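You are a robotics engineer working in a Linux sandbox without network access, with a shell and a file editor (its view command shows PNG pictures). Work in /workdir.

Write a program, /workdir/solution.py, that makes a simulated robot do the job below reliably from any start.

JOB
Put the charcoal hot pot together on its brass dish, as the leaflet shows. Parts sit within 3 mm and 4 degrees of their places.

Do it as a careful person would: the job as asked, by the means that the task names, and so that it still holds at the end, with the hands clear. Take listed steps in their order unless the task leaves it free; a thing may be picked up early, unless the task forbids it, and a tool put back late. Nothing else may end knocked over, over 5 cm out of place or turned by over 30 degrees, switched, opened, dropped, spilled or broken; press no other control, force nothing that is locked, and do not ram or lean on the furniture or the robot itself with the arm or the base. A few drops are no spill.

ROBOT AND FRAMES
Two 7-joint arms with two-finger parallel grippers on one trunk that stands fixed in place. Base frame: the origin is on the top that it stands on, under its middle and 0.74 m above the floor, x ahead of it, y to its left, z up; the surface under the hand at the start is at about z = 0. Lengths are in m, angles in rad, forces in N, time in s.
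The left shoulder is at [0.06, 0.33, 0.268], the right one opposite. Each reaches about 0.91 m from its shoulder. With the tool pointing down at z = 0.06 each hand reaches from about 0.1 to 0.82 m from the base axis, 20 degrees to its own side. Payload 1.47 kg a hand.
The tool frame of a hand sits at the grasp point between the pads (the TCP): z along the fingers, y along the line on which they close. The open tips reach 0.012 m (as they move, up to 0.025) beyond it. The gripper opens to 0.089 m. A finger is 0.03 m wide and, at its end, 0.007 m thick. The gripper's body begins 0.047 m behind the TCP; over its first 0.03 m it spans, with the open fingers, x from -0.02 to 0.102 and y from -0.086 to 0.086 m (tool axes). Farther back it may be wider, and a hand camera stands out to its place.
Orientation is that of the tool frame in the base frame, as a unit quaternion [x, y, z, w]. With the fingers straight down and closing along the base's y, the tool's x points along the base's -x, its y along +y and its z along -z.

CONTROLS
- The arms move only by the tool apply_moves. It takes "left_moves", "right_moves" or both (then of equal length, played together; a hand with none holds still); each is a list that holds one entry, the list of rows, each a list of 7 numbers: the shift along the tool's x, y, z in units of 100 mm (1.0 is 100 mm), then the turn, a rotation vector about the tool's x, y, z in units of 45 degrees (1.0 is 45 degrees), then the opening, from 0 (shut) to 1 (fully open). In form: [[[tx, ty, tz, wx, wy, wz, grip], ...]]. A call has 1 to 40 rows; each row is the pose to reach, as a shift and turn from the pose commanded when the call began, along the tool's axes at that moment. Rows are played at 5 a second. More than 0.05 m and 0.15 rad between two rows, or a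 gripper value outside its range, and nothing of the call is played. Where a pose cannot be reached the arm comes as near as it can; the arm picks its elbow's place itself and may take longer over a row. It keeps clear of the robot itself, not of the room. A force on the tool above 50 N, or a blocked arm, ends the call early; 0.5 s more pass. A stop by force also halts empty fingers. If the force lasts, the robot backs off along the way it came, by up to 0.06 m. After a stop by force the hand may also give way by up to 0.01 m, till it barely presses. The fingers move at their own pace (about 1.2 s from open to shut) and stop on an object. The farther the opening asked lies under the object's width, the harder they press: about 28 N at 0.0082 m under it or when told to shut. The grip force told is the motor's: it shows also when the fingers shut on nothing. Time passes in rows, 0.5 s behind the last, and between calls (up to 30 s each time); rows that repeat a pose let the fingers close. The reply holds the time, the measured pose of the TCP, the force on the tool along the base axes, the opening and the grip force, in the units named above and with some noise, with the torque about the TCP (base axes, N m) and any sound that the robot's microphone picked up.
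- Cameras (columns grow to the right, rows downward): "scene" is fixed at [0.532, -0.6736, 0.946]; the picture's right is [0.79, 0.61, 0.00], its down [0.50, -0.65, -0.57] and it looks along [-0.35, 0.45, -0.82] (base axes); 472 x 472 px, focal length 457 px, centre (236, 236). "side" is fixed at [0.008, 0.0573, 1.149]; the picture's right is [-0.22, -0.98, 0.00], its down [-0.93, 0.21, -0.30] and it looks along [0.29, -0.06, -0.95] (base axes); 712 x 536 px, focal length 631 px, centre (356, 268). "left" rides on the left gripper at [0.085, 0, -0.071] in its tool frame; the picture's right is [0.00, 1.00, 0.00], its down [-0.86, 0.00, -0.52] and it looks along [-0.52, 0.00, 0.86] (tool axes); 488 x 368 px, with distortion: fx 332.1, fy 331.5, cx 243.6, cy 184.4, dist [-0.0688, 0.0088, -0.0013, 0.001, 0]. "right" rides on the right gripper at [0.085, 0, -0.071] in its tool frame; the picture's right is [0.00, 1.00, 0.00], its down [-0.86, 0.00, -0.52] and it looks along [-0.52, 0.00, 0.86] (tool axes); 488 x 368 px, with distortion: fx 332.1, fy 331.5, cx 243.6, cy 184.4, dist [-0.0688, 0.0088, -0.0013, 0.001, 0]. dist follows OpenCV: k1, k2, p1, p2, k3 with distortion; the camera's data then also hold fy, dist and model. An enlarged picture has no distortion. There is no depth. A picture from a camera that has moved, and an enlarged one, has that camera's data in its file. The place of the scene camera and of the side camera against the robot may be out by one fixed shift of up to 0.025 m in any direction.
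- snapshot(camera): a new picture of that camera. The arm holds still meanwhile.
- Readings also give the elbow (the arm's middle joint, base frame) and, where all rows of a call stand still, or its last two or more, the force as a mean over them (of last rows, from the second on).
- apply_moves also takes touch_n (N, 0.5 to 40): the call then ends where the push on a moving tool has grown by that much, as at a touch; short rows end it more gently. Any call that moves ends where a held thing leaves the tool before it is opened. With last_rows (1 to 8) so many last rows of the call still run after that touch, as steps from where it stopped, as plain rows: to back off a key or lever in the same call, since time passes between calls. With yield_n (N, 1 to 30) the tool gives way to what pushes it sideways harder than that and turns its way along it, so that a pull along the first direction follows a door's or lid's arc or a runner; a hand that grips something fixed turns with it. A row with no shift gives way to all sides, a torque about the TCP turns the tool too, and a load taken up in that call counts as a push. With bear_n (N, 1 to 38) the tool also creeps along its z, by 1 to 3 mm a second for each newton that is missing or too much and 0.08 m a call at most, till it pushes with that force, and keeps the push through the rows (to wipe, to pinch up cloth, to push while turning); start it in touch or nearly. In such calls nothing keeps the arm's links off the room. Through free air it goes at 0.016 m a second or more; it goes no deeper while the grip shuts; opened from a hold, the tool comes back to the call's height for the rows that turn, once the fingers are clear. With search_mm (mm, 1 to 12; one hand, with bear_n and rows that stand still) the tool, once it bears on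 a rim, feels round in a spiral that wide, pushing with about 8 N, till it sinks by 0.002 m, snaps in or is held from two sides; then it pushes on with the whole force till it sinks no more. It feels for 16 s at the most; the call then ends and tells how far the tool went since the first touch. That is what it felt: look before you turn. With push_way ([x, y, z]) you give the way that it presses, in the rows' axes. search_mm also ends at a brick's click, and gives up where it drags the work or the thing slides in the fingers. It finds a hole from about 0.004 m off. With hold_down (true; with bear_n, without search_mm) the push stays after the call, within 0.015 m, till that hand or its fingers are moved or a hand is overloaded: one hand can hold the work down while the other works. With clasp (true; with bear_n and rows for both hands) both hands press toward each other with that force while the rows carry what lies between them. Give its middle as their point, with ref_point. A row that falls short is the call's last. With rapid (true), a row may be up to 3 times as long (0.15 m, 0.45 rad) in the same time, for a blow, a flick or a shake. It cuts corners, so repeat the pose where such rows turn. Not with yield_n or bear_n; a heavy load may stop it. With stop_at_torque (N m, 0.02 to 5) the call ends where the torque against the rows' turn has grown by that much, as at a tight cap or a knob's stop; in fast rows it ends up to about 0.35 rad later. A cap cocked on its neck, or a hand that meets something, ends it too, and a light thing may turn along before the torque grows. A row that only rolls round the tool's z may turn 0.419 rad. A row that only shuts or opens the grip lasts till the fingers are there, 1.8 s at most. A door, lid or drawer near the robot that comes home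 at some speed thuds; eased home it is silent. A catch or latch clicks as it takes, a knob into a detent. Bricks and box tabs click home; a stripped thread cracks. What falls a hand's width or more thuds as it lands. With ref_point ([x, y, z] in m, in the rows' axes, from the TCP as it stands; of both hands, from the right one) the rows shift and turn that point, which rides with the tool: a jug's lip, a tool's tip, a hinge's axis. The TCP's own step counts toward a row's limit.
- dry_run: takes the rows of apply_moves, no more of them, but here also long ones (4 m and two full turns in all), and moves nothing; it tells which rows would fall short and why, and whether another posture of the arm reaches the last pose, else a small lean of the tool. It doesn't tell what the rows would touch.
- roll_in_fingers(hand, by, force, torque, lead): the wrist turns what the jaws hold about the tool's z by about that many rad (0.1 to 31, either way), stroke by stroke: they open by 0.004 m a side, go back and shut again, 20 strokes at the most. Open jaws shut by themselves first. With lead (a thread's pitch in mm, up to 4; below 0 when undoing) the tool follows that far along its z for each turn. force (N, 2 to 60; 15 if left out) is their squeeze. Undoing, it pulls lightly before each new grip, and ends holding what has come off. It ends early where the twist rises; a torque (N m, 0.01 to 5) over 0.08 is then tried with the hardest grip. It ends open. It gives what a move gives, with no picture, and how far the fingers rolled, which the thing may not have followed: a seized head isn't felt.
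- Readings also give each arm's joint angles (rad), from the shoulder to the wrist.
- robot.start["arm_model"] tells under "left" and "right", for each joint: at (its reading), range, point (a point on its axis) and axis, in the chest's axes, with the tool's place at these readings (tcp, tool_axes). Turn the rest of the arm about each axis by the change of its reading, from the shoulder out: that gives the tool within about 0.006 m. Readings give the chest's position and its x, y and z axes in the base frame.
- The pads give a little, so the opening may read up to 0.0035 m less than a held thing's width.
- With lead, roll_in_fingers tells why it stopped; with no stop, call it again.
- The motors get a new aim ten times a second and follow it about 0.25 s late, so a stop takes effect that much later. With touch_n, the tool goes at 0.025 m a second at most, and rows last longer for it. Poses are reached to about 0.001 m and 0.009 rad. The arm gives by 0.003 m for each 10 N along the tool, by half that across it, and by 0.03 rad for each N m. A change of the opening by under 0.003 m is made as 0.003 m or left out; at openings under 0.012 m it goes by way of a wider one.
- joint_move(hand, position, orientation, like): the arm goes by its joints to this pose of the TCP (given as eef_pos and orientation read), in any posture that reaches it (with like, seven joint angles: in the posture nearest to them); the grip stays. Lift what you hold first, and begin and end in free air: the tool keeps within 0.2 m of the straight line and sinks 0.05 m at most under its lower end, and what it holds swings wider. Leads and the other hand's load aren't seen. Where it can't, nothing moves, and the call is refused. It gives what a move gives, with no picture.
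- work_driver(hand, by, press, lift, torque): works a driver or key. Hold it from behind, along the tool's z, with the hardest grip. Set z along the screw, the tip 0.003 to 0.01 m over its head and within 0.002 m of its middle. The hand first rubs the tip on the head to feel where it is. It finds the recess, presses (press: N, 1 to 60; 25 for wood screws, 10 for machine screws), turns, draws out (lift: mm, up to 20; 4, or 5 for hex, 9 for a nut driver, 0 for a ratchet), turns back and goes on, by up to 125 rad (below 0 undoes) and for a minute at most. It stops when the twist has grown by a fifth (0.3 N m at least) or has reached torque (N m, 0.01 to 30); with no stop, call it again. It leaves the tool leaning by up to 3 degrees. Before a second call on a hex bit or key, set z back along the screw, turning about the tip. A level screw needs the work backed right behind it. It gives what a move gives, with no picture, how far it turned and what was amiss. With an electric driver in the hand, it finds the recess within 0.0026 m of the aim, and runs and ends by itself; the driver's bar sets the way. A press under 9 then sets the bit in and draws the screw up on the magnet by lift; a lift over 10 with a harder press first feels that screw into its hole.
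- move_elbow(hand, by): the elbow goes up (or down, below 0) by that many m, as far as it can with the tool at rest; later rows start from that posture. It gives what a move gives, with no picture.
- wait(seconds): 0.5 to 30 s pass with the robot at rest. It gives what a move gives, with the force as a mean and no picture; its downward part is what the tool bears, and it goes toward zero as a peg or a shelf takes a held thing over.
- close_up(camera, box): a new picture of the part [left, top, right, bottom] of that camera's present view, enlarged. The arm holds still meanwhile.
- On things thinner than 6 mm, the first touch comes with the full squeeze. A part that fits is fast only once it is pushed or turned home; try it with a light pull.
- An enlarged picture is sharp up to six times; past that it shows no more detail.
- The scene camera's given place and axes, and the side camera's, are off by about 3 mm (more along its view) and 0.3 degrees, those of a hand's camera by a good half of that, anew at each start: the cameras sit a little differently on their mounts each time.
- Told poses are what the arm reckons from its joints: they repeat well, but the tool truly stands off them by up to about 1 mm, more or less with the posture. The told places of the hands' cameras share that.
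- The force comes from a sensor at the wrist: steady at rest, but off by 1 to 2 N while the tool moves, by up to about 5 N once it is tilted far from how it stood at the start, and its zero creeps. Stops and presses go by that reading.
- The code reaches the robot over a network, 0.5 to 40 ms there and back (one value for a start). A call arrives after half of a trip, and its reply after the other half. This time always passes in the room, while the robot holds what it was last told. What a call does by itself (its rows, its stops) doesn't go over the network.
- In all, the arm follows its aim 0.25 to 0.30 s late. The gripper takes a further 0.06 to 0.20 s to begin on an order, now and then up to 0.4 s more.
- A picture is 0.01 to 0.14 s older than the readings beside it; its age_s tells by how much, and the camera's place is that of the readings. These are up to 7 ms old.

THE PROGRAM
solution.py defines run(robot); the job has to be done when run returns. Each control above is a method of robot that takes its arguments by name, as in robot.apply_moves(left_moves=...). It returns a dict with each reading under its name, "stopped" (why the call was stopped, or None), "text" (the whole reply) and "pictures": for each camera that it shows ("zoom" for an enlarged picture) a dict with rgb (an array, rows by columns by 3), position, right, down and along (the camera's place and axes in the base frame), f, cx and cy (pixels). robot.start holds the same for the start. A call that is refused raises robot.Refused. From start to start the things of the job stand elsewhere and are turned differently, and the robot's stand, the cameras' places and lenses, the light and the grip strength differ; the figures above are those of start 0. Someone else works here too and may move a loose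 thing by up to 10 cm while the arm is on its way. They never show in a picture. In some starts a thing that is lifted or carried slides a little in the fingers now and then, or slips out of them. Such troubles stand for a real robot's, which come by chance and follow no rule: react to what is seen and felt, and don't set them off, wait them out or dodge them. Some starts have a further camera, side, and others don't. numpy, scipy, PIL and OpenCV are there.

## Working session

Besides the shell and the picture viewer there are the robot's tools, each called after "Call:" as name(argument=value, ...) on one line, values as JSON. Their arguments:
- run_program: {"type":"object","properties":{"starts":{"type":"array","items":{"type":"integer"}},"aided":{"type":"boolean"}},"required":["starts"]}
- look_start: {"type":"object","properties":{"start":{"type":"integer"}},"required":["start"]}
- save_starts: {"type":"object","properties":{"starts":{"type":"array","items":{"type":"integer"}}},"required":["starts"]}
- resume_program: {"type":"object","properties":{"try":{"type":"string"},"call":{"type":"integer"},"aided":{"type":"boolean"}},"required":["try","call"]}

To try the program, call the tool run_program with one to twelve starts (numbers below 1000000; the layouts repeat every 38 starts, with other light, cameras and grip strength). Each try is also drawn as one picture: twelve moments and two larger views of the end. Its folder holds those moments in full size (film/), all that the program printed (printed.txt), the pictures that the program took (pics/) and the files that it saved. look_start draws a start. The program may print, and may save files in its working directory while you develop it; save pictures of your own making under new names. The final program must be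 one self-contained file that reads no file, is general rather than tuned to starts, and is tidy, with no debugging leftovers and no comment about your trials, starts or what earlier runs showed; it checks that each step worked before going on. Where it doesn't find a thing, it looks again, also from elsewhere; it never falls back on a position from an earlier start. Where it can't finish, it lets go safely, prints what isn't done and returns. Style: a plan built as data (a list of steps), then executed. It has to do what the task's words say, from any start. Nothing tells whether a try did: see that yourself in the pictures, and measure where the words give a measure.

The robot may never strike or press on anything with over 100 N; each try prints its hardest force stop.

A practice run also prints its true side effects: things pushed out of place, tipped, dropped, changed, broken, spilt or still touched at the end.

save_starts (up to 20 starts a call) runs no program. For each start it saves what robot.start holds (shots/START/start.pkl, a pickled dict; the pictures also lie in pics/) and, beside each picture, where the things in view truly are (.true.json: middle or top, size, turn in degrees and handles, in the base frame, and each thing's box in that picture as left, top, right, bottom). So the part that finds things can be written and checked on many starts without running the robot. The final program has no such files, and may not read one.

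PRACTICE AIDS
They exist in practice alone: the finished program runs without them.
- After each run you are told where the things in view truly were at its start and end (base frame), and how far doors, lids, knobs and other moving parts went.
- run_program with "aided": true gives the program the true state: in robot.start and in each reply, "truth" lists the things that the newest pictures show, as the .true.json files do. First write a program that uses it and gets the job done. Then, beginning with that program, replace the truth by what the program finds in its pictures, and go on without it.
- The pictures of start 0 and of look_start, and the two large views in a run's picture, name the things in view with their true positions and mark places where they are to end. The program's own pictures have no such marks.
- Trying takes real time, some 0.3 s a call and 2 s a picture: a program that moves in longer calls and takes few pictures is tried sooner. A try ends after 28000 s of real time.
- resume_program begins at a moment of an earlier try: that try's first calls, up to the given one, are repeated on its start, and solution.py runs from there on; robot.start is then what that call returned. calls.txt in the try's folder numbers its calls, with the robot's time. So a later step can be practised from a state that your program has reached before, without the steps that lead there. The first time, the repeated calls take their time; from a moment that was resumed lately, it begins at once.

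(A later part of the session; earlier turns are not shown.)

Call:
run_program(starts=[1,2,3,6,7,13])

```text
start 1: the program ran to its end; ended at 678 s after 339 calls; force stops 0; side effects: none; picture: runs/010_start1/film.png
truly, at the start (base frame, m): brass dish middle [0.362, 0.119, 0.01], turned -64.0 degrees; ash pan middle [0.212, 0.341, 0.023], turned -39.0 degrees; brass fire stand middle [0.199, 0.538, 0.041], turned 82.0 degrees; iron grate middle [0.191, -0.135, 0.025], turned -162.0 degrees; charcoal briquette middle [0.357, 0.317, 0.03], turned -145.0 degrees; copper hot pot middle [0.475, 0.53, 0.07], turned -57.0 degrees; broth divider middle [0.236, -0.305, 0.033], turned 15.0 degrees; copper ring lid middle [0.47, -0.294, 0.031], turned -162.0 degrees; chimney pipe middle [0.488, 0.302, 0.036], turned 129.0 degrees; damper cap middle [0.315, -0.049, 0.027], turned 2.0 degrees; white board middle [0.358, 0.457, 0.005], turned -89.0 degrees; hot pot leaflet middle [0.647, 0.114, 0.133], turned -90.0 degrees; cream board middle [0.339, -0.206, 0.005], turned -82.0 degrees; bamboo tray middle [0.528, 0.8, 0.011], turned -90.0 degrees
truly, at the end (base frame, m): brass dish middle [0.362, 0.119, 0.01], turned -64.0 degrees; ash pan middle [0.362, 0.12, 0.018], turned -69.0 degrees; brass fire stand middle [0.363, 0.12, 0.036], turned -27.0 degrees; charcoal briquette middle [0.363, 0.12, 0.071], turned 154.0 degrees; copper hot pot middle [0.363, 0.12, 0.117], turned 154.0 degrees; broth divider middle [0.346, 0.119, 0.094], turned 94.0 degrees; copper ring lid middle [0.365, 0.12, 0.141], turned -26.0 degrees; chimney pipe middle [0.364, 0.12, 0.191], turned 42.0 degrees; damper cap middle [0.364, 0.119, 0.227], turned 35.0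 degrees; white board middle [0.358, 0.457, 0.005], turned -89.0 degrees; cream board middle [0.339, -0.206, 0.005], turned -82.0 degrees; hot pot leaflet middle [0.647, 0.114, 0.133], turned -90.0 degrees
The hot pot is put together.
robot 678s real 721s cpu 130s pics 112

start 2: the program ran to its end; ended at 1255 s after 571 calls; force stops 0; side effects: none; picture: runs/010_start2/film.png
truly, at the start (base frame, m): brass dish middle [0.278, -0.162, 0.01], turned 5.0 degrees; ash pan middle [0.173, 0.042, 0.018], turned -136.0 degrees; brass fire stand middle [0.183, 0.203, 0.038], turned -68.0 degrees; iron grate middle [0.234, -0.387, 0.025], turned -14.0 degrees; charcoal briquette middle [0.333, 0.034, 0.03], turned 61.0 degrees; copper hot pot middle [0.5, 0.232, 0.07], turned 176.0 degrees; broth divider middle [0.183, -0.551, 0.026], turned 55.0 degrees; copper ring lid middle [0.527, -0.585, 0.031], turned 172.0 degrees; chimney pipe middle [0.481, -0.017, 0.036], turned 10.0 degrees; damper cap middle [0.34, -0.384, 0.027], turned -12.0 degrees; white board middle [0.363, 0.14, 0.005], turned -90.0 degrees; hot pot leaflet middle [0.638, -0.17, 0.133], turned -90.0 degrees; cream board middle [0.36, -0.524, 0.005], turned -89.0 degrees
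truly, at the end (base frame, m): brass dish middle [0.278, -0.162, 0.01], turned 5.0 degrees; ash pan middle [0.278, -0.161, 0.018], turned -136.0 degrees; brass fire stand middle [0.277, -0.162, 0.036], turned -122.0 degrees; iron grate middle [0.278, -0.162, 0.06], turned 26.0 degrees; charcoal briquette middle [0.278, -0.162, 0.071], turned -3.0 degrees; copper hot pot middle [0.278, -0.164, 0.117], turned -122.0 degrees; broth divider middle [0.294, -0.173, 0.094], turned -122.0 degrees; copper ring lid middle [0.279, -0.166, 0.144], turned -122.0 degrees; chimney pipe middle [0.278, -0.165, 0.191], turned 128.0 degrees; damper cap middle [0.34, -0.384, 0.027], turned -12.0 degrees; cream board middle [0.36, -0.524, 0.005], turned -89.0 degrees; hot pot leaflet middle [0.638, -0.17, 0.133], turned -90.0 degrees; white board middle [0.363, 0.14, 0.005], turned -90.0 degrees
fit the ring lid: the ring lid has moved
fit the chimney pipe: the chimney pipe is not over its seat
fit the chimney pipe: the chimney pipe is not over its seat
fit the chimney pipe: the chimney pipe is not over its seat
fit the chimney pipe: the chimney pipe is not over its seat
fit the chimney pipe: the chimney pipe is not over its seat
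fit the chimney pipe: the chimney pipe is not over its seat
Not done: fit the chimney pipe; fit the damper cap
robot 1255s real 1375s cpu 358s pics 199

start 3: the program ran to its end; ended at 651 s after 339 calls; force stops 0; side effects: none; picture: runs/010_start3/film.png
truly, at the start (base frame, m): brass dish middle [0.428, -0.203, 0.01], turned 98.0 degrees; ash pan middle [0.213, 0.086, 0.023], turned -178.0 degrees; brass fire stand middle [0.171, 0.222, 0.037], turned -100.0 degrees; iron grate middle [0.194, -0.36, 0.023], turned 165.0 degrees; charcoal briquette middle [0.336, 0.006, 0.03], turned 88.0 degrees; copper hot pot middle [0.394, 0.238, 0.07], turned 113.0 degrees; broth divider middle [0.171, -0.569, 0.026], turned 115.0 degrees; copper ring lid middle [0.471, -0.542, 0.032], turned -165.0 degrees; chimney pipe middle [0.483, 0.017, 0.036], turned 163.0 degrees; damper cap middle [0.442, -0.348, 0.027], turned 70.0 degrees; white board middle [0.361, 0.156, 0.005], turned -90.0 degrees; hot pot leaflet middle [0.638, -0.196, 0.133], turned -90.0 degrees; cream board middle [0.363, -0.494, 0.005], turned -91.0 degrees
truly, at the end (base frame, m): brass dish middle [0.428, -0.203, 0.01], turned 98.0 degrees; ash pan middle [0.428, -0.203, 0.018], turned -178.0 degrees; brass fire stand middle [0.428, -0.202, 0.036], turned 178.0 degrees; iron grate middle [0.428, -0.202, 0.06], turned 179.0 degrees; charcoal briquette middle [0.427, -0.202, 0.071], turned 118.0 degrees; copper hot pot middle [0.428, -0.202, 0.117], turned -1.0 degrees; broth divider middle [0.428, -0.221, 0.094], turned 179.0 degrees; copper ring lid middle [0.429, -0.203, 0.141], turned -2.0 degrees; chimney pipe middle [0.429, -0.202, 0.191], turned 132.0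 degrees; damper cap middle [0.442, -0.348, 0.027], turned 70.0 degrees; hot pot leaflet middle [0.638, -0.196, 0.133], turned -90.0 degrees; cream board middle [0.363, -0.494, 0.005], turned -91.0 degrees
fit the iron grate: the iron grate has moved
fit the chimney pipe: the left hand did not get there: row 1 steps farther than a row can; nothing moved
fit the chimney pipe: the left hand did not get there: row 1 steps farther than a row can; nothing moved
fit the chimney pipe: the left hand did not get there: row 1 steps farther than a row can; nothing moved
fit the chimney pipe: the left hand did not get there: row 1 steps farther than a row can; nothing moved
fit the chimney pipe: the left hand did not get there: row 1 steps farther than a row can; nothing moved
fit the chimney pipe: the left hand did not get there: row 1 steps farther than a row can; nothing moved
Not done: fit the chimney pipe; fit the damper cap
robot 650s real 711s cpu 138s pics 111

start 6: the program ran to its end; ended at 624 s after 321 calls; force stops 0; side effects: none; picture: runs/010_start6/film.png
truly, at the start (base frame, m): brass dish middle [0.403, -0.161, 0.01], turned -88.0 degrees; ash pan middle [0.206, 0.029, 0.023], turned -124.0 degrees; brass fire stand middle [0.187, 0.17, 0.039], turned 24.0 degrees; iron grate middle [0.274, -0.35, 0.025], turned -101.0 degrees; charcoal briquette middle [0.341, 0.039, 0.03], turned -126.0 degrees; copper hot pot middle [0.495, 0.233, 0.07], turned -29.0 degrees; broth divider middle [0.166, -0.586, 0.026], turned 114.0 degrees; copper ring lid middle [0.487, -0.588, 0.03], turned -63.0 degrees; chimney pipe middle [0.435, -0.054, 0.032], turned -5.0 degrees; damper cap middle [0.423, -0.304, 0.023], turned 100.0 degrees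; cream board middle [0.356, -0.474, 0.005], turned -92.0 degrees; white board middle [0.363, 0.14, 0.005], turned -90.0 degrees; hot pot leaflet middle [0.647, -0.14, 0.133], turned -92.0 degrees
truly, at the end (base frame, m): brass dish middle [0.403, -0.161, 0.01], turned -88.0 degrees; ash pan middle [0.403, -0.161, 0.018], turned -124.0 degrees; brass fire stand middle [0.403, -0.161, 0.036], turned -56.0 degrees; iron grate middle [0.403, -0.161, 0.06], turned -57.0 degrees; charcoal briquette middle [0.402, -0.161, 0.071], turned -117.0 degrees; copper hot pot middle [0.403, -0.163, 0.117], turned -57.0 degrees; broth divider middle [0.279, -0.631, 0.033], turned -66.0 degrees; copper ring lid middle [0.487, -0.588, 0.03], turned -63.0 degrees; chimney pipe middle [0.479, 0.034, 0.036], turned 38.0 degrees; damper cap middle [0.423, -0.304, 0.023], turned 100.0 degrees; cream board middle [0.356, -0.474, 0.005], turned -92.0 degrees; white board middle [0.363, 0.14, 0.005], turned -90.0 degrees; hot pot leaflet middle [0.647, -0.14, 0.133], turned -92.0 degrees
fit the fire stand: the fire stand has moved
fit the broth divider: the right hand did not get there: stopped in row 14 (right hand): the held thing left the tool; the commanded pose is now the measured on
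fit the broth divider: the right hand has no way to take the broth divider
fit the broth divider: the right hand has no way to take the broth divider
fit the broth divider: the right hand has no way to take the broth divider
fit the broth divider: the right hand has no way to take the broth divider
fit the broth divider: the right hand has no way to take the broth divider
Not done: fit the broth divider; fit the ring lid; fit the chimney pipe; fit the damper cap
robot 624s real 676s cpu 136s pics 114

start 7: the program ran to its end; ended at 656 s after 337 calls; force stops 0; side effects: none; picture: runs/010_start7/film.png
truly, at the start (base frame, m): brass dish middle [0.4, -0.05, 0.01], turned 74.0 degrees; ash pan middle [0.199, 0.15, 0.022], turned 36.0 degrees; brass fire stand middle [0.222, 0.337, 0.041], turned -130.0 degrees; iron grate middle [0.273, -0.225, 0.025], turned 173.0 degrees; charcoal briquette middle [0.304, 0.108, 0.03], turned 28.0 degrees; copper hot pot middle [0.513, 0.33, 0.07], turned -150.0 degrees; broth divider middle [0.245, -0.43, 0.033], turned -169.0 degrees; copper ring lid middle [0.459, -0.481, 0.031], turned 79.0 degrees; chimney pipe middle [0.46, 0.126, 0.036], turned -176.0 degrees; damper cap middle [0.421, -0.271, 0.027], turned -86.0 degrees; hot pot leaflet middle [0.649, -0.115, 0.133], turned -90.0 degrees; white board middle [0.363, 0.24, 0.005], turned -90.0 degrees; cream board middle [0.357, -0.367, 0.005], turned -89.0 degrees
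truly, at the end (base frame, m): brass dish middle [0.4, -0.05, 0.01], turned 74.0 degrees; ash pan middle [0.401, -0.05, 0.018], turned 5.0 degrees; brass fire stand middle [0.4, -0.049, 0.036], turned -92.0 degrees; iron grate middle [0.401, -0.049, 0.06], turned -180.0 degrees; charcoal briquette middle [0.4, -0.049, 0.071], turned 60.0 degrees; copper hot pot middle [0.401, -0.05, 0.117], turned -60.0 degrees; broth divider middle [0.417, -0.041, 0.094], turned -59.0 degrees; copper ring lid middle [0.4, -0.05, 0.141], turned 120.0 degrees; chimney pipe middle [0.401, -0.051, 0.191], turned 154.0 degrees; damper cap middle [0.402, -0.05, 0.227], turned -57.0 degrees; hot pot leaflet middle [0.649, -0.115, 0.133], turned -90.0 degrees; white board middle [0.363, 0.24, 0.005], turned -90.0 degrees; cream board middle [0.357, -0.367, 0.005], turned -89.0 degrees; tofu press leaflet middle [0.637, -0.235, 0.843], turned -90.0 degrees
The hot pot is put together.
robot 656s real 701s cpu 130s pics 112

start 13: the program ran to its end; ended at 510 s after 271 calls; force stops 0; side effects: none; picture: runs/010_start13/film.png
truly, at the start (base frame, m): brass dish middle [0.4, 0.234, 0.01], turned -1.0 degrees; ash pan middle [0.182, 0.385, 0.019], turned 176.0 degrees; brass fire stand middle [0.272, 0.609, 0.041], turned -176.0 degrees; iron grate middle [0.137, 0.072, 0.015], turned 135.0 degrees; charcoal briquette middle [0.304, 0.391, 0.03], turned -155.0 degrees; copper hot pot middle [0.501, 0.6, 0.07], turned 173.0 degrees; broth divider middle [0.192, -0.14, 0.031], turned -143.0 degrees; copper ring lid middle [0.42, -0.236, 0.032], turned 67.0 degrees; chimney pipe middle [0.485, 0.412, 0.036], turned 147.0 degrees; damper cap middle [0.393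, 0.056, 0.027], turned -26.0 degrees; cream board middle [0.347, -0.081, 0.005], turned -89.0 degrees; hot pot leaflet middle [0.638, 0.23, 0.133], turned -90.0 degrees; white board middle [0.363, 0.54, 0.005], turned -90.0 degrees
truly, at the end (base frame, m): brass dish middle [0.4, 0.234, 0.01], turned -1.0 degrees; ash pan middle [0.4, 0.233, 0.018], turned 77.0 degrees; brass fire stand middle [0.4, 0.234, 0.036], turned 120.0 degrees; iron grate middle [0.4, 0.235, 0.06], turned 120.0 degrees; charcoal briquette middle [0.4, 0.234, 0.071], turned 180.0 degrees; copper hot pot middle [0.401, 0.234, 0.117], turned 120.0 degrees; broth divider middle [0.385, 0.226, 0.094], turned 120.0 degrees; copper ring lid middle [0.42, -0.236, 0.032], turned 67.0 degrees; chimney pipe middle [0.485, 0.412, 0.036], turned 147.0 degrees; damper cap middle [0.393, 0.056, 0.027], turned -26.0 degrees; hot pot leaflet middle [0.638, 0.23, 0.133], turned -90.0 degrees; white board middle [0.363, 0.54, 0.005], turned -90.0 degrees; cream board middle [0.347, -0.081, 0.005], turned -89.0 degrees
fit the ash pan: the ash pan has moved
fit the broth divider: the right hand did not get there: it fell short
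fit the broth divider: the right hand did not get there: it fell short
fit the broth divider: the right hand did not get there: it fell short
fit the broth divider: the right hand did not get there: it fell short
fit the broth divider: the right hand did not get there: it fell short
fit the broth divider: the right hand did not get there: it fell short
Not done: fit the broth divider; fit the ring lid; fit the chimney pipe; fit the damper cap
robot 510s real 549s cpu 101s pics 94
```

```bash
cd /workdir/runs; L(){ sed 's/  */ /g' 010_start$1/log.txt | cut -c1-${2:-150}; }; for s in 2 3 6 13; do L $s | grep -B4 "has moved" | grep "fit#"; done; echo == 3; L 3 | grep -B6 -m1 "row 1 steps"; echo == 13; L 13 | grep -B5 -m1 "fell short"; echo == 6;  L 6 | grep -B5 -A22 -m1 "left the tool"; tail -n 14 010_start3/calls.txt | cut -c1-250 | head -5;  tail -n 7 010_start13/calls.txt | cut -c1-400 | head -3
```

```text
 531.7 c267 fit#101 ring lid ['r89', 'r90'] q 0.58 (0.58/0.91) n 855 moved [-0.5 0.6 0. ] [ 0.2 0.7 -0.2] 1.6s
 538.3 c270 fit#102 ring lid ['r91'] q 0.04 (0.04/0.34) n 340 moved [2.7 0.3 0. ] [-0. 0. -1.1] 0.4s
 275.7 c137 fit#36 iron grate ['r45', 'r46'] q 0.78 (0.78/0.99) n 753 moved [-0.3 0.4 1.9] [-0.7 -5.4 -1.2] 1.1s
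 279.6 c140 fit#37 iron grate ['r47'] q 0.11 (0.11/0.46) n 374 moved [-6. 1.5 0. ] [0. 0. 0.3] 0.4s
 240.4 c120 fit#23 fire stand ['l37', 'l38'] q 0.78 (0.78/0.69) n 1022 moved [0.4 0.9 0.9] [-0.4 0.1 1.9] 1.8s
 248.3 c124 fit#24 fire stand ['l39'] q 0.05 (0.06/0.28) n 533 moved [ 0.8 -4.8 -0.1] [-0. -0. -1.] 0.5s
 141.2 c68 fit#8 ash pan ['l22', 'l23'] q 0.82 (0.82/0.97) n 405 moved [-0.2 0.4 0.2] [ 0.9 0.1 -1.5] 0.8s
 145.9 c71 fit#9 ash pan ['l24'] q 0.13 (0.13/0.91) n 213 moved [-5.4 -3.4 -0. ] [-0.2 0. -0. ] 0.3s
== 3
 632.7 c321 fit#125 ring lid ['l111'] q 0.73 (0.73/0.88) n 268 moved [ 0.4 -0.4 0.4] [-0. 0. -0.] 0.5s
 632.7 c321 relate chimney pipe [ 0.2 -0.1 21.6] tilt 0.6 yaw 150.4
 639.1 c323 feel True left [-1. 0.1 -4.1] F [-0.4, -0.1, 0.3] stopped in row 13 (left hand): the force on the tool changed
 640.6 c324 grip left 0.0586 0.0588
 642.6 c325 feel False left [ 0.4 -0.2 0. ] F [-0.2, -0.1, -0.1] None
 645.3 c327 grip left 0.089 0.0888
 646.5 c329 PRINT fit the chimney pipe: the left hand did not get there: row 1 steps farther than a row can; nothing moved
== 13
 482.1 c253 relate broth divider [-0.5 -0.6 41.2] tilt 0.3 yaw -120.2
 493.6 c256 feel False left [-0.1 -0.3 -3.4] F [-0.2, -0.5, 3.7] None
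 495.3 c257 grip right 0.014 0.014
 497.2 c258 feel False left [ 0.3 -0.1 3. ] F [-0.4, -0.5, -0.2] None
 500.5 c260 grip right 0.089 0.0888
 501.9 c261 PRINT fit the broth divider: the right hand did not get there: it fell short
== 6
 535.2 c277 fit#93 broth divider ['r94'] q 0.71 (0.71/0.91) n 448 moved [-0.2 0.6 -0.2] [-0. -0. -0.] 0.7s
 538.5 c278 grip right 0.024 0.0235
 541.0 c279 feel False left [-0.4 -0.2 -0.4] F [0.1, -0.2, 0.1] None
 542.8 c280 grip right 0 0.0027
 544.2 c282 fit#94 broth divider ['r95'] q 0.63 (0.63/0.75) n 119 moved [0.4 0.4 0.8] [-0.2 0.6 0.1] 0.9s
 544.2 c283 STOP stopped in row 14 (right hand): the held thing left the tool; the commanded pose is now the measured one None
 548.3 c283 PRINT fit the broth divider: the right hand did not get there: stopped in row 14 (right hand): the held thing left the tool; the commanded
 549.5 c284 grip right 0 0.0
 551.1 c285 grip right 0.014 0.014
 553.0 c286 feel False left [ 0.1 -0.1 -0.1] F [0.1, 0.1, 0.0] None
 556.6 c288 grip right 0.089 0.0888
 556.6 c289 fit#95 copper pot ['l96'] q 0.77 (0.77/0.91) n 598 moved [ 0. -0.1 -0.2] [ 0.1 0. -0. ] 0.7s
 562.8 c293 fit#96 broth divider ['r97', 'r98'] q 0.04 (0.04/0.99) n 902 moved [ 0.5 -5.4 -0.6] [-1.2 1.4 1.1] 1.9s
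 570.6 c297 sweep broth divider [(0.22, [109.0, -357.0, 26.0], 2)]
 570.6 c297 sweep broth divider [(0.4, [296.0, -620.0, 30.0], 178), (0.39, [299.0, -617.0, 47.0], 156), (0.35, [383.0, -298.0, 57.0], 71)]
 586.6 c301 fit#97 broth divider ['r101', 'r102'] q 0.70 (0.70/0.99) n 924 moved [-0.3 -4.5 3.8] [ 1.6 0.4 -1.3] 2.0s
 586.6 c301 fit#98 broth divider ['r101', 'r102'] q 0.28 (0.28/0.89) n 901 moved [ 0.4 -1.6 -4.1] [ 9.2 -0.3 0.4] 2.0s
 586.6 c301 fit#99 broth divider ['r101', 'r102'] q 0.20 (0.20/0.93) n 851 moved [-0. 0.1 -0.5] [-8.7 0.1 1.2] 2.0s
 586.6 c301 fit#100 broth divider ['r101', 'r102'] q 0.23 (0.23/0.90) n 761 moved [-1.8 0.7 -8.9] [-0.6 -0. -2. ] 1.9s
 586.6 c301 located broth divider [ 296.3 -624.4 56.5] tilt 179.5 yaw -135.0 [ 296. -624.3 33.5]
 586.6 c301 PRINT fit the broth divider: the right hand has no way to take the broth divider
 586.6 c302 fit#101 copper pot ['l103'] q 0.77 (0.77/0.92) n 599 moved [ 0. -0.1 -0.2] [0.1 0. 0. ] 0.7s
 600.6 c306 fit#102 broth divider ['r104', 'r105'] q 0.72 (0.72/0.99) n 922 moved [-0.1 0. 0.2] [ 0. 0. -0.] 1.6s
 600.6 c306 located broth divider [ 296.2 -624.4 56.7] tilt 179.4 yaw -135.5 [ 295.9 -624.3 33.7]
 600.6 c306 PRINT fit the broth divider: the right hand has no way to take the broth divider
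 600.6 c307 fit#103 copper pot ['l106'] q 0.77 (0.77/0.93) n 598 moved [-0. 0. -0.1] [ 0.1 0. -0.1] 0.7s
 608.2 c311 fit#104 broth divider ['r107', 'r108'] q 0.71 (0.71/0.99) n 922 moved [ 0.2 -0.2 0.1] [ 0. -0.1 0. ] 1.7s
 608.2 c311 located broth divider [ 296.3 -624.5 56.8] tilt 179.5 yaw -147.7 [ 296.1 -624.5 33.8]
320 632.7 s close_up
321 632.7 s close_up
322 635.7 s apply_moves
323 639.1 s apply_moves
324 640.6 s apply_moves
265 505.1 s apply_moves
266 505.1 s close_up
267 506.7 s apply_moves
```

```bash
cd /workdir/runs; L(){ sed 's/  */ /g' 010_start$1/log.txt | cut -c1-${2:-130}; }; L 2 | awk '/STEP fit the copper/{c=1} /STEP fit the broth/{c=0} /STEP fit the ring/{c=1} /not over/{c=0} c' | grep -v "grip "
```

```text
 371.5 c188 STEP fit the copper pot
 371.5 c189 fit#60 brass dish ['l62'] q 0.77 (0.77/0.98) n 231 moved [-0. 0. -0.1] [ 0. -0. 0.] 0.3s
 381.9 c194 fit#61 copper pot ['l63', 'l64'] q 0.74 (0.74/0.91) n 1443 moved [-0.2 0. 0.4] [ 0.1 -0. 0. ] 2.5s
 381.9 c194 located copper pot [499.8 231.5 10.2] tilt 0.3 yaw -4.5 [499.6 231.7 70.2]
 381.9 c195 grasp left pitch 0 [ 0.45 -0.22 0.13 -1.43 -0. -0. ] [ 0.54 -1.15 0.17 0.57 -0. 0. ]
 390.8 c198 fit#62 copper pot ['l65'] q 0.71 (0.71/0.89) n 647 moved [0.1 0.8 0.2] [-0. 0.2 -0.1] 0.9s
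 395.7 c200 feel False left [ 0.4 -0.1 0.1] F [-0.2, 0.1, 0.3] None
 398.8 c203 fit#63 copper pot ['l66'] q 0.71 (0.71/0.83) n 552 moved [0.3 0. 0. ] [-0. 0.2 0.1] 1.6s
 406.3 c207 fit#64 copper pot ['r67'] q 0.58 (0.58/0.89) n 478 moved [ 1.2 1.2 -4.5] [-0.2 -0.2 -1.3] 1.6s
 406.3 c207 fit#65 brass dish ['r67'] q 0.66 (0.66/0.86) n 231 moved [ 1.6 -0.2 -0.2] [-0. -0. -0.] 0.4s
 406.3 c207 fit#66 copper pot ['l68'] q 0.74 (0.74/0.88) n 553 moved [-0.2 -0.1 -2.8] [-0. -0. -0.1] 1.6s
 406.3 c207 fit#67 brass dish ['l68'] q 0.00 (0.00/0.00) n 0 moved [0. 0. 0.] [ 0. 0. -0.] 0.3s
 406.3 c207 relate copper pot [-0.5 -0.4 44.7] tilt 0.1 yaw 179.3
 411.5 c210 fit#68 copper pot ['r69'] q 0.58 (0.58/0.90) n 475 moved [-0.2 0.8 -0.4] [-0.1 -0. 1.6] 1.5s
 411.5 c210 fit#69 brass dish ['r69'] q 0.64 (0.64/0.85) n 230 moved [-0. 0. -0.2] [-0. -0. 0.] 0.3s
 411.5 c210 fit#70 copper pot ['l70'] q 0.74 (0.74/0.88) n 553 moved [-1.5 -0.5 1.2] [0.1 0.1 0.9] 1.6s
 411.5 c210 fit#71 brass dish ['l70'] q 0.00 (0.00/0.00) n 0 moved [0. 0. 0.] [0. 0. 0.] 0.3s
 411.5 c210 relate copper pot [-0.7 -0.7 47.8] tilt 0.2 yaw -178.3
 418.2 c212 feel False left [-0.1 0. 0.4] F [-0.1, 0.1, -4.6] None
 418.2 c214 fit#72 copper pot ['r71'] q 0.59 (0.59/0.90) n 492 moved [-0. 0.3 -0.3] [ 0.1 -0. -2.1] 1.7s
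 418.2 c214 fit#73 brass dish ['r71'] q 0.65 (0.65/0.86) n 230 moved [-0. 0.1 -0.2] [-0. -0. -0.] 0.4s
 418.2 c214 fit#74 copper pot ['l72'] q 0.75 (0.75/0.89) n 553 moved [-1.4 -0.9 1.4] [ 0.2 0.1 -0.4] 1.7s
 418.2 c214 fit#75 brass dish ['l72'] q 0.00 (0.00/0.00) n 0 moved [0. 0. 0.] [ 0. 0. -0.] 0.3s
 418.2 c214 relate copper pot [-0. 0.3 19.6] tilt 0.2 yaw 178.3
 426.8 c216 feel False left [-0. 0.6 -3.2] F [-1.3, 2.0, 1.5] None
 431.0 c218 feel False left [-0.1 -0.3 2.4] F [-0.3, 0.1, 0.1] None
 439.9 c224 fit#76 copper pot ['l73'] q 0.62 (0.62/0.91) n 535 moved [-1.4 -1.7 0.5] [0.5 0. 0.6] 0.9s
 439.9 c224 fit#77 brass dish ['l73'] q 0.79 (0.79/0.97) n 214 moved [-1.5 -0. -0. ] [0. 0. 0.] 0.3s
 439.9 c224 fit#78 copper pot ['r74'] q 0.61 (0.61/0.88) n 546 moved [-0.1 -0.1 -0.1] [-0.2 -0.1 -0.1] 0.9s
 439.9 c224 fit#79 brass dish ['r74'] q 0.66 (0.66/0.87) n 212 moved [ 0.1 -0.1 -0.1] [-0. 0. -0.] 0.3s
 439.9 c224 relate copper pot [ 1.6 1.7 -0.1] tilt 0.1 yaw -179.6
 520.1 c262 STEP fit the ring lid
 520.1 c263 fit#100 copper pot ['l88'] q 0.65 (0.65/0.82) n 536 moved [-0. -0.1 -0. ] [ 0. -0. -0.1] 0.7s
 531.7 c267 fit#101 ring lid ['r89', 'r90'] q 0.58 (0.58/0.91) n 855 moved [-0.5 0.6 0. ] [ 0.2 0.7 -0.2] 1.6s
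 531.7 c267 located ring lid [ 525.3 -585.1 9.4] tilt 6.5 yaw -8.7 [ 527.7 -585.1 30.5]
 531.7 c268 grasp right pitch 0 [ 0.48 -0.54 0.07 -1.19 0. 0.11] [ 0.22 0.56 0.17 -1.13 -0. 0. ]
 538.3 c270 fit#102 ring lid ['r91'] q 0.04 (0.04/0.34) n 340 moved [2.7 0.3 0. ] [-0. 0. -1.1] 0.4s
 538.3 c270 PRINT fit the ring lid: the ring lid has moved
 538.3 c271 fit#103 copper pot ['l92'] q 0.65 (0.65/0.83) n 536 moved [-0. 0. 0.] [ 0. -0. -0.] 0.8s
 546.5 c275 fit#104 ring lid ['r93', 'r94'] q 0.07 (0.07/0.35) n 842 moved [1.4 1.6 0.3] [-3.5 9.8 1.1] 2.0s
 554.5 c279 sweep ring lid [(0.63, [575.0, -613.0, 27.0], 4)]
 554.5 c279 sweep ring lid [(0.24, [575.0, -615.0, 27.0], 168), (0.22, [578.0, -616.0, 35.0], 158), (0.22, [578.0, -610.0, 37.0], 
 572.2 c283 fit#105 ring lid ['r97', 'r98'] q 0.54 (0.54/0.85) n 857 moved [-0.2 -0.2 0. ] [-0.1 -0. -0.2] 1.9s
 572.2 c283 located ring lid [ 573.8 -613.2 5.9] tilt 3.9 yaw -7.5 [ 575.3 -613.2 27.1]
 572.2 c284 grasp right pitch 0 [ 0.54 -0.54 0.06 -1.16 0. 0.07] [ 0.22 0.56 0.17 -1.13 -0. 0. ]
 579.2 c286 fit#106 ring lid ['r99'] q 0.63 (0.63/0.91) n 348 moved [-0.2 0.6 0.5] [-0. 0. 0.] 0.6s
 584.5 c288 feel False left [ 0.3 -0.2 0.4] F [0.4, -0.6, -0.2] None
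 587.6 c291 fit#107 ring lid ['r100'] q 0.70 (0.70/0.87) n 242 moved [-0.9 0.3 0. ] [-0.3 0.2 0.6] 1.2s
 595.8 c295 fit#108 ring lid ['l101'] q 0.70 (0.70/0.96) n 442 moved [-0.7 -1.1 -6.3] [-3. 2.3 0.5] 1.1s
 595.8 c295 fit#109 copper pot ['l101'] q 0.62 (0.62/0.63) n 350 moved [ 0. -0.1 -0. ] [ 0. -0. -0.] 0.7s
 595.8 c295 fit#110 ring lid ['r102'] q 0.67 (0.67/0.87) n 263 moved [-0.3 -0.6 -5.3] [-3. 1.8 0.8] 1.0s
 595.8 c295 fit#111 copper pot ['r102'] q 0.69 (0.69/0.53) n 169 moved [0.6 0.4 0.1] [-0. -0. 0.6] 0.8s
 595.8 c295 relate ring lid [ 3.1 -0.8 63.2] tilt 4.0 yaw -179.5
 601.0 c298 fit#112 ring lid ['l103'] q 0.62 (0.62/0.97) n 497 moved [-0. -0.6 -0.3] [0. 0. 0.4] 1.4s
 601.0 c298 fit#113 copper pot ['l103'] q 0.63 (0.63/0.69) n 366 moved [ 0. -0.1 -0. ] [ 0. -0. -0.] 0.8s
 601.0 c298 fit#114 ring lid ['r104'] q 0.66 (0.66/0.84) n 263 moved [0.7 0. 0.6] [-0.2 -0.5 0.6] 1.3s
 601.0 c298 fit#115 copper pot ['r104'] q 0.71 (0.71/0.70) n 186 moved [0.8 0.1 0. ] [-0. -0. 0.5] 1.0s
 601.0 c298 relate ring lid [-0.4 0.2 70.8] tilt 0.4 yaw -180.0
 609.5 c300 feel False left [-0. 0.3 -0. ] F [0.1, -0.4, -1.9] None
 609.5 c302 fit#116 ring lid ['l105'] q 0.63 (0.63/0.97) n 336 moved [-0. 0.6 -0.5] [0. 0.1 0.4] 1.2s
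 609.5 c302 fit#117 copper pot ['l105'] q 0.57 (0.57/0.76) n 350 moved [-0. 0.1 0. ] [0. 0. 0.1] 0.9s
 609.5 c302 fit#118 ring lid ['r106'] q 0.61 (0.61/0.84) n 201 moved [ 0.3 0.3 -0.1] [-0.2 -0.3 0.5] 1.1s
 609.5 c302 fit#119 copper pot ['r106'] q 0.61 (0.61/0.75) n 177 moved [0.3 0.6 0.2] [-0. -0. 0.7] 0.8s
 609.5 c302 relate ring lid [ 0.4 0. 15.4] tilt 0.1 yaw 180.0
 617.4 c304 feel True left [-0.1 -0.5 -4.2] F [-0.5, -0.7, -1.6] stopped in row 10 (right hand): the force on the tool change
 620.9 c306 feel False left [-0.5 0. -0.5] F [0.0, -0.2, 0.1] None
 628.0 c311 fit#120 ring lid ['l107'] q 0.61 (0.61/0.95) n 328 moved [0.4 0.7 0.4] [ 0.3 -0.2 0.3] 1.1s
 628.0 c311 fit#121 copper pot ['l107'] q 0.55 (0.55/0.86) n 239 moved [-0.1 0.1 0. ] [0. 0. 0.1] 0.8s
 628.0 c311 fit#122 ring lid ['r108'] q 0.60 (0.60/0.66) n 344 moved [ 1.7 0.9 -0.5] [ 0.1 -0.2 -0.2] 1.2s
 628.0 c311 fit#123 copper pot ['r108'] q 0.54 (0.54/0.80) n 259 moved [ 1.6 0.2 -0.1] [-0. -0. 0.1] 0.8s
 628.0 c311 relate ring lid [-0.6 -0. 0. ] tilt 0.1 yaw 179.9
 628.0 c311 STEP fit the chimney pipe
 628.0 c312 fit#124 ring lid ['l109'] q 0.60 (0.60/0.96) n 328 moved [0.4 0.5 0.1] [ 0. -0. 0.] 0.6s
 641.3 c317 fit#125 chimney pipe ['l110', 'l111'] q 0.27 (0.27/0.45) n 386 moved [ 0.2 -0.5 -6.7] [-0.1 6.9 -0.5] 0.9s
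 647.6 c321 sweep chimney pipe [(0.18, [434.0, 436.0, 30.0], 2), (0.17, [435.0, 566.0, 25.0], 4), (0.12, [438.0, 504.0, 35.0], 4)]
 647.6 c321 sweep chimney pipe [(0.36, [434.0, 487.0, 36.0], 106), (0.31, [542.0, 438.0, 30.0], 66), (0.28, [435.0, 506.0, 35.0], 
 655.1 c325 fit#126 chimney pipe ['l114', 'l115'] q 0.27 (0.27/0.52) n 444 moved [ -3.8 -0.5 -12.3] [-0.1 -2.9 -0.4] 0.9s
 655.1 c325 fit#127 chimney pipe ['l114', 'l115'] q 0.23 (0.23/0.51) n 390 moved [ -3.4 -0.5 -10.1] [ 0.2 -2.1 1.1] 0.9s
 655.1 c325 fit#128 chimney pipe ['l114', 'l115'] q 0.20 (0.20/0.54) n 485 moved [2.5 2. 2.8] [-0.9 -3.7 -2.1] 1.0s
 663.1 c329 fit#129 chimney pipe ['l116', 'l117'] q 0.21 (0.26/0.26) n 394 moved [ 0. -5.1 2.9] [ 0.8 -0.3 -0.6] 0.9s
 670.9 c333 sweep chimney pipe [(0.18, [433.0, 449.0, 29.0], 4), (0.14, [596.0, 530.0, 110.0], 3), (0.12, [399.0, 587.0, 216.0], 5
 670.9 c333 sweep chimney pipe [(0.27, [398.0, 573.0, 215.0], 87), (0.27, [437.0, 451.0, 35.0], 92), (0.23, [401.0, 588.0, 196.0],
 683.2 c337 fit#130 chimney pipe ['l120', 'l121'] q 0.07 (0.22/0.04) n 401 moved [-10.8 -1.3 -15.8] [-0. 2.9 0.9] 0.8s
 690.2 c341 fit#131 chimney pipe ['l122', 'l123'] q 0.12 (0.12/0.46) n 439 moved [-1.1 -5.7 4.3] [1.5 0.2 0.6] 0.7s
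 713.5 c357 sweep chimney pipe [(0.51, [481.0, -17.0, 37.0], 0), (0.27, [482.0, -25.0, 27.0], 6), (0.23, [444.0, 426.0, 28.0], 4)]
 713.5 c357 sweep chimney pipe [(0.56, [433.0, 442.0, 37.0], 100), (0.38, [430.0, 428.0, 37.0], 108), (0.35, [436.0, 426.0, 30.0],
 729.0 c363 fit#132 chimney pipe ['l130', 'l131'] q 0.30 (0.30/0.45) n 383 moved [ 0. -0.4 -6.1] [-0.1 6. -0.3] 0.9s
 729.0 c363 fit#133 chimney pipe ['l130', 'l131'] q 0.28 (0.28/0.39) n 483 moved [ -1.8 -0.8 -12.7] [-0.7 6.2 -2. ] 0.9s
 729.0 c363 fit#134 chimney pipe ['l130', 'l131'] q 0.18 (0.18/0.45) n 482 moved [-1.4 5.4 0.5] [-1.1 -1.7 -2.9] 0.9s
 729.0 c363 fit#135 chimney pipe ['l130', 'l131'] q 0.11 (0.11/0.40) n 441 moved [-0.7 0.8 -8.2] [5.7 0.4 2.8] 0.9s
 739.7 c367 fit#136 chimney pipe ['l132', 'l133'] q 0.71 (0.71/0.88) n 339 moved [-0.7 0.3 -1.3] [ 0.1 -0.4 0. ] 0.8s
 739.7 c367 fit#137 chimney pipe ['l132', 'l133'] q 0.71 (0.71/0.88) n 339 moved [-1.4 -5.2 -5.1] [-11.9 1. -0. ] 0.8s
 739.7 c367 fit#138 chimney pipe ['l132', 'l133'] q 0.35 (0.35/0.83) n 582 moved [-1.4 -0.3 0.5] [-0.7 -0.6 0. ] 1.1s
 739.7 c367 fit#139 chimney pipe ['l132', 'l133'] q 0.26 (0.26/0.76) n 569 moved [-1.5 4. -1.9] [14.2 1.1 -0.2] 1.1s
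 739.7 c367 located chimney pipe [480.5 -17.2 10.1] tilt 0.3 yaw 0.0 [480.5 -17.1 36.1]
 739.7 c368 grasp left pitch 0 [ 0.55 -0.69 0.06 -2.28 -0. -0. ] [ 0.54 -1.15 0.21 0.24 -0. 0. ]
 754.7 c371 fit#140 chimney pipe ['l134'] q 0.72 (0.72/0.98) n 165 moved [1.2 0. 0. ] [ 0. 0.1 -0. ] 0.3s
 759.1 c373 feel False left [0. 0.3 0. ] F [-0.7, 0.1, 0.0] None
 762.4 c376 fit#141 chimney pipe ['l135'] q 0.75 (0.75/0.97) n 157 moved [-0.2 -0.5 -0.3] [ 1.1 0.3 -0. ] 0.6s
 770.5 c380 fit#142 chimney pipe ['r136'] q 0.57 (0.57/0.69) n 180 moved [ 1.3 1.7 -1.8] [-1.4 0.5 -0. ] 0.7s
 770.5 c380 fit#143 ring lid ['r136'] q 0.60 (0.60/0.66) n 345 moved [ 1.4 0.4 -0.4] [-0. -0. -0.3] 0.6s
 770.5 c380 fit#144 chimney pipe ['l137'] q 0.61 (0.61/0.56) n 157 moved [ 0.1 -0.1 0.6] [-0.2 0. -0. ] 0.7s
 770.5 c380 fit#145 ring lid ['l137'] q 0.68 (0.68/0.92) n 272 moved [-0.4 0.1 0.4] [-0. 0. -0.2] 0.7s
 770.5 c380 relate chimney pipe [-0.1 -0.1 21.6] tilt 0.7 yaw -121.1
 777.8 c382 feel True left [ 0.1 -0. -3.6] F [-0.8, 0.1, -0.3] stopped in row 14 (left hand): the force on the tool changed
 781.3 c384 feel False left [ 0.5 0.3 -0.2] F [-0.5, 0.1, 0.1] None
 791.1 c390 fit#146 chimney pipe ['l138'] q 0.51 (0.51/0.91) n 149 moved [-1.4 -1.6 0.3] [ 0.9 -0.2 0. ] 0.4s
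 791.1 c390 fit#147 ring lid ['l138'] q 0.34 (0.34/0.92) n 312 moved [-1.2 -4.4 0. ] [-0. -0. 0.3] 0.6s
 791.1 c390 fit#148 chimney pipe ['r139'] q 0.56 (0.56/0.73) n 149 moved [-0.5 -0.2 -1.1] [-1.6 -0.2 -0. ] 0.5s
 791.1 c390 fit#149 ring lid ['r139'] q 0.36 (0.36/0.73) n 346 moved [-0.6 1. 0.2] [-0. -0. -0.6] 0.6s
```

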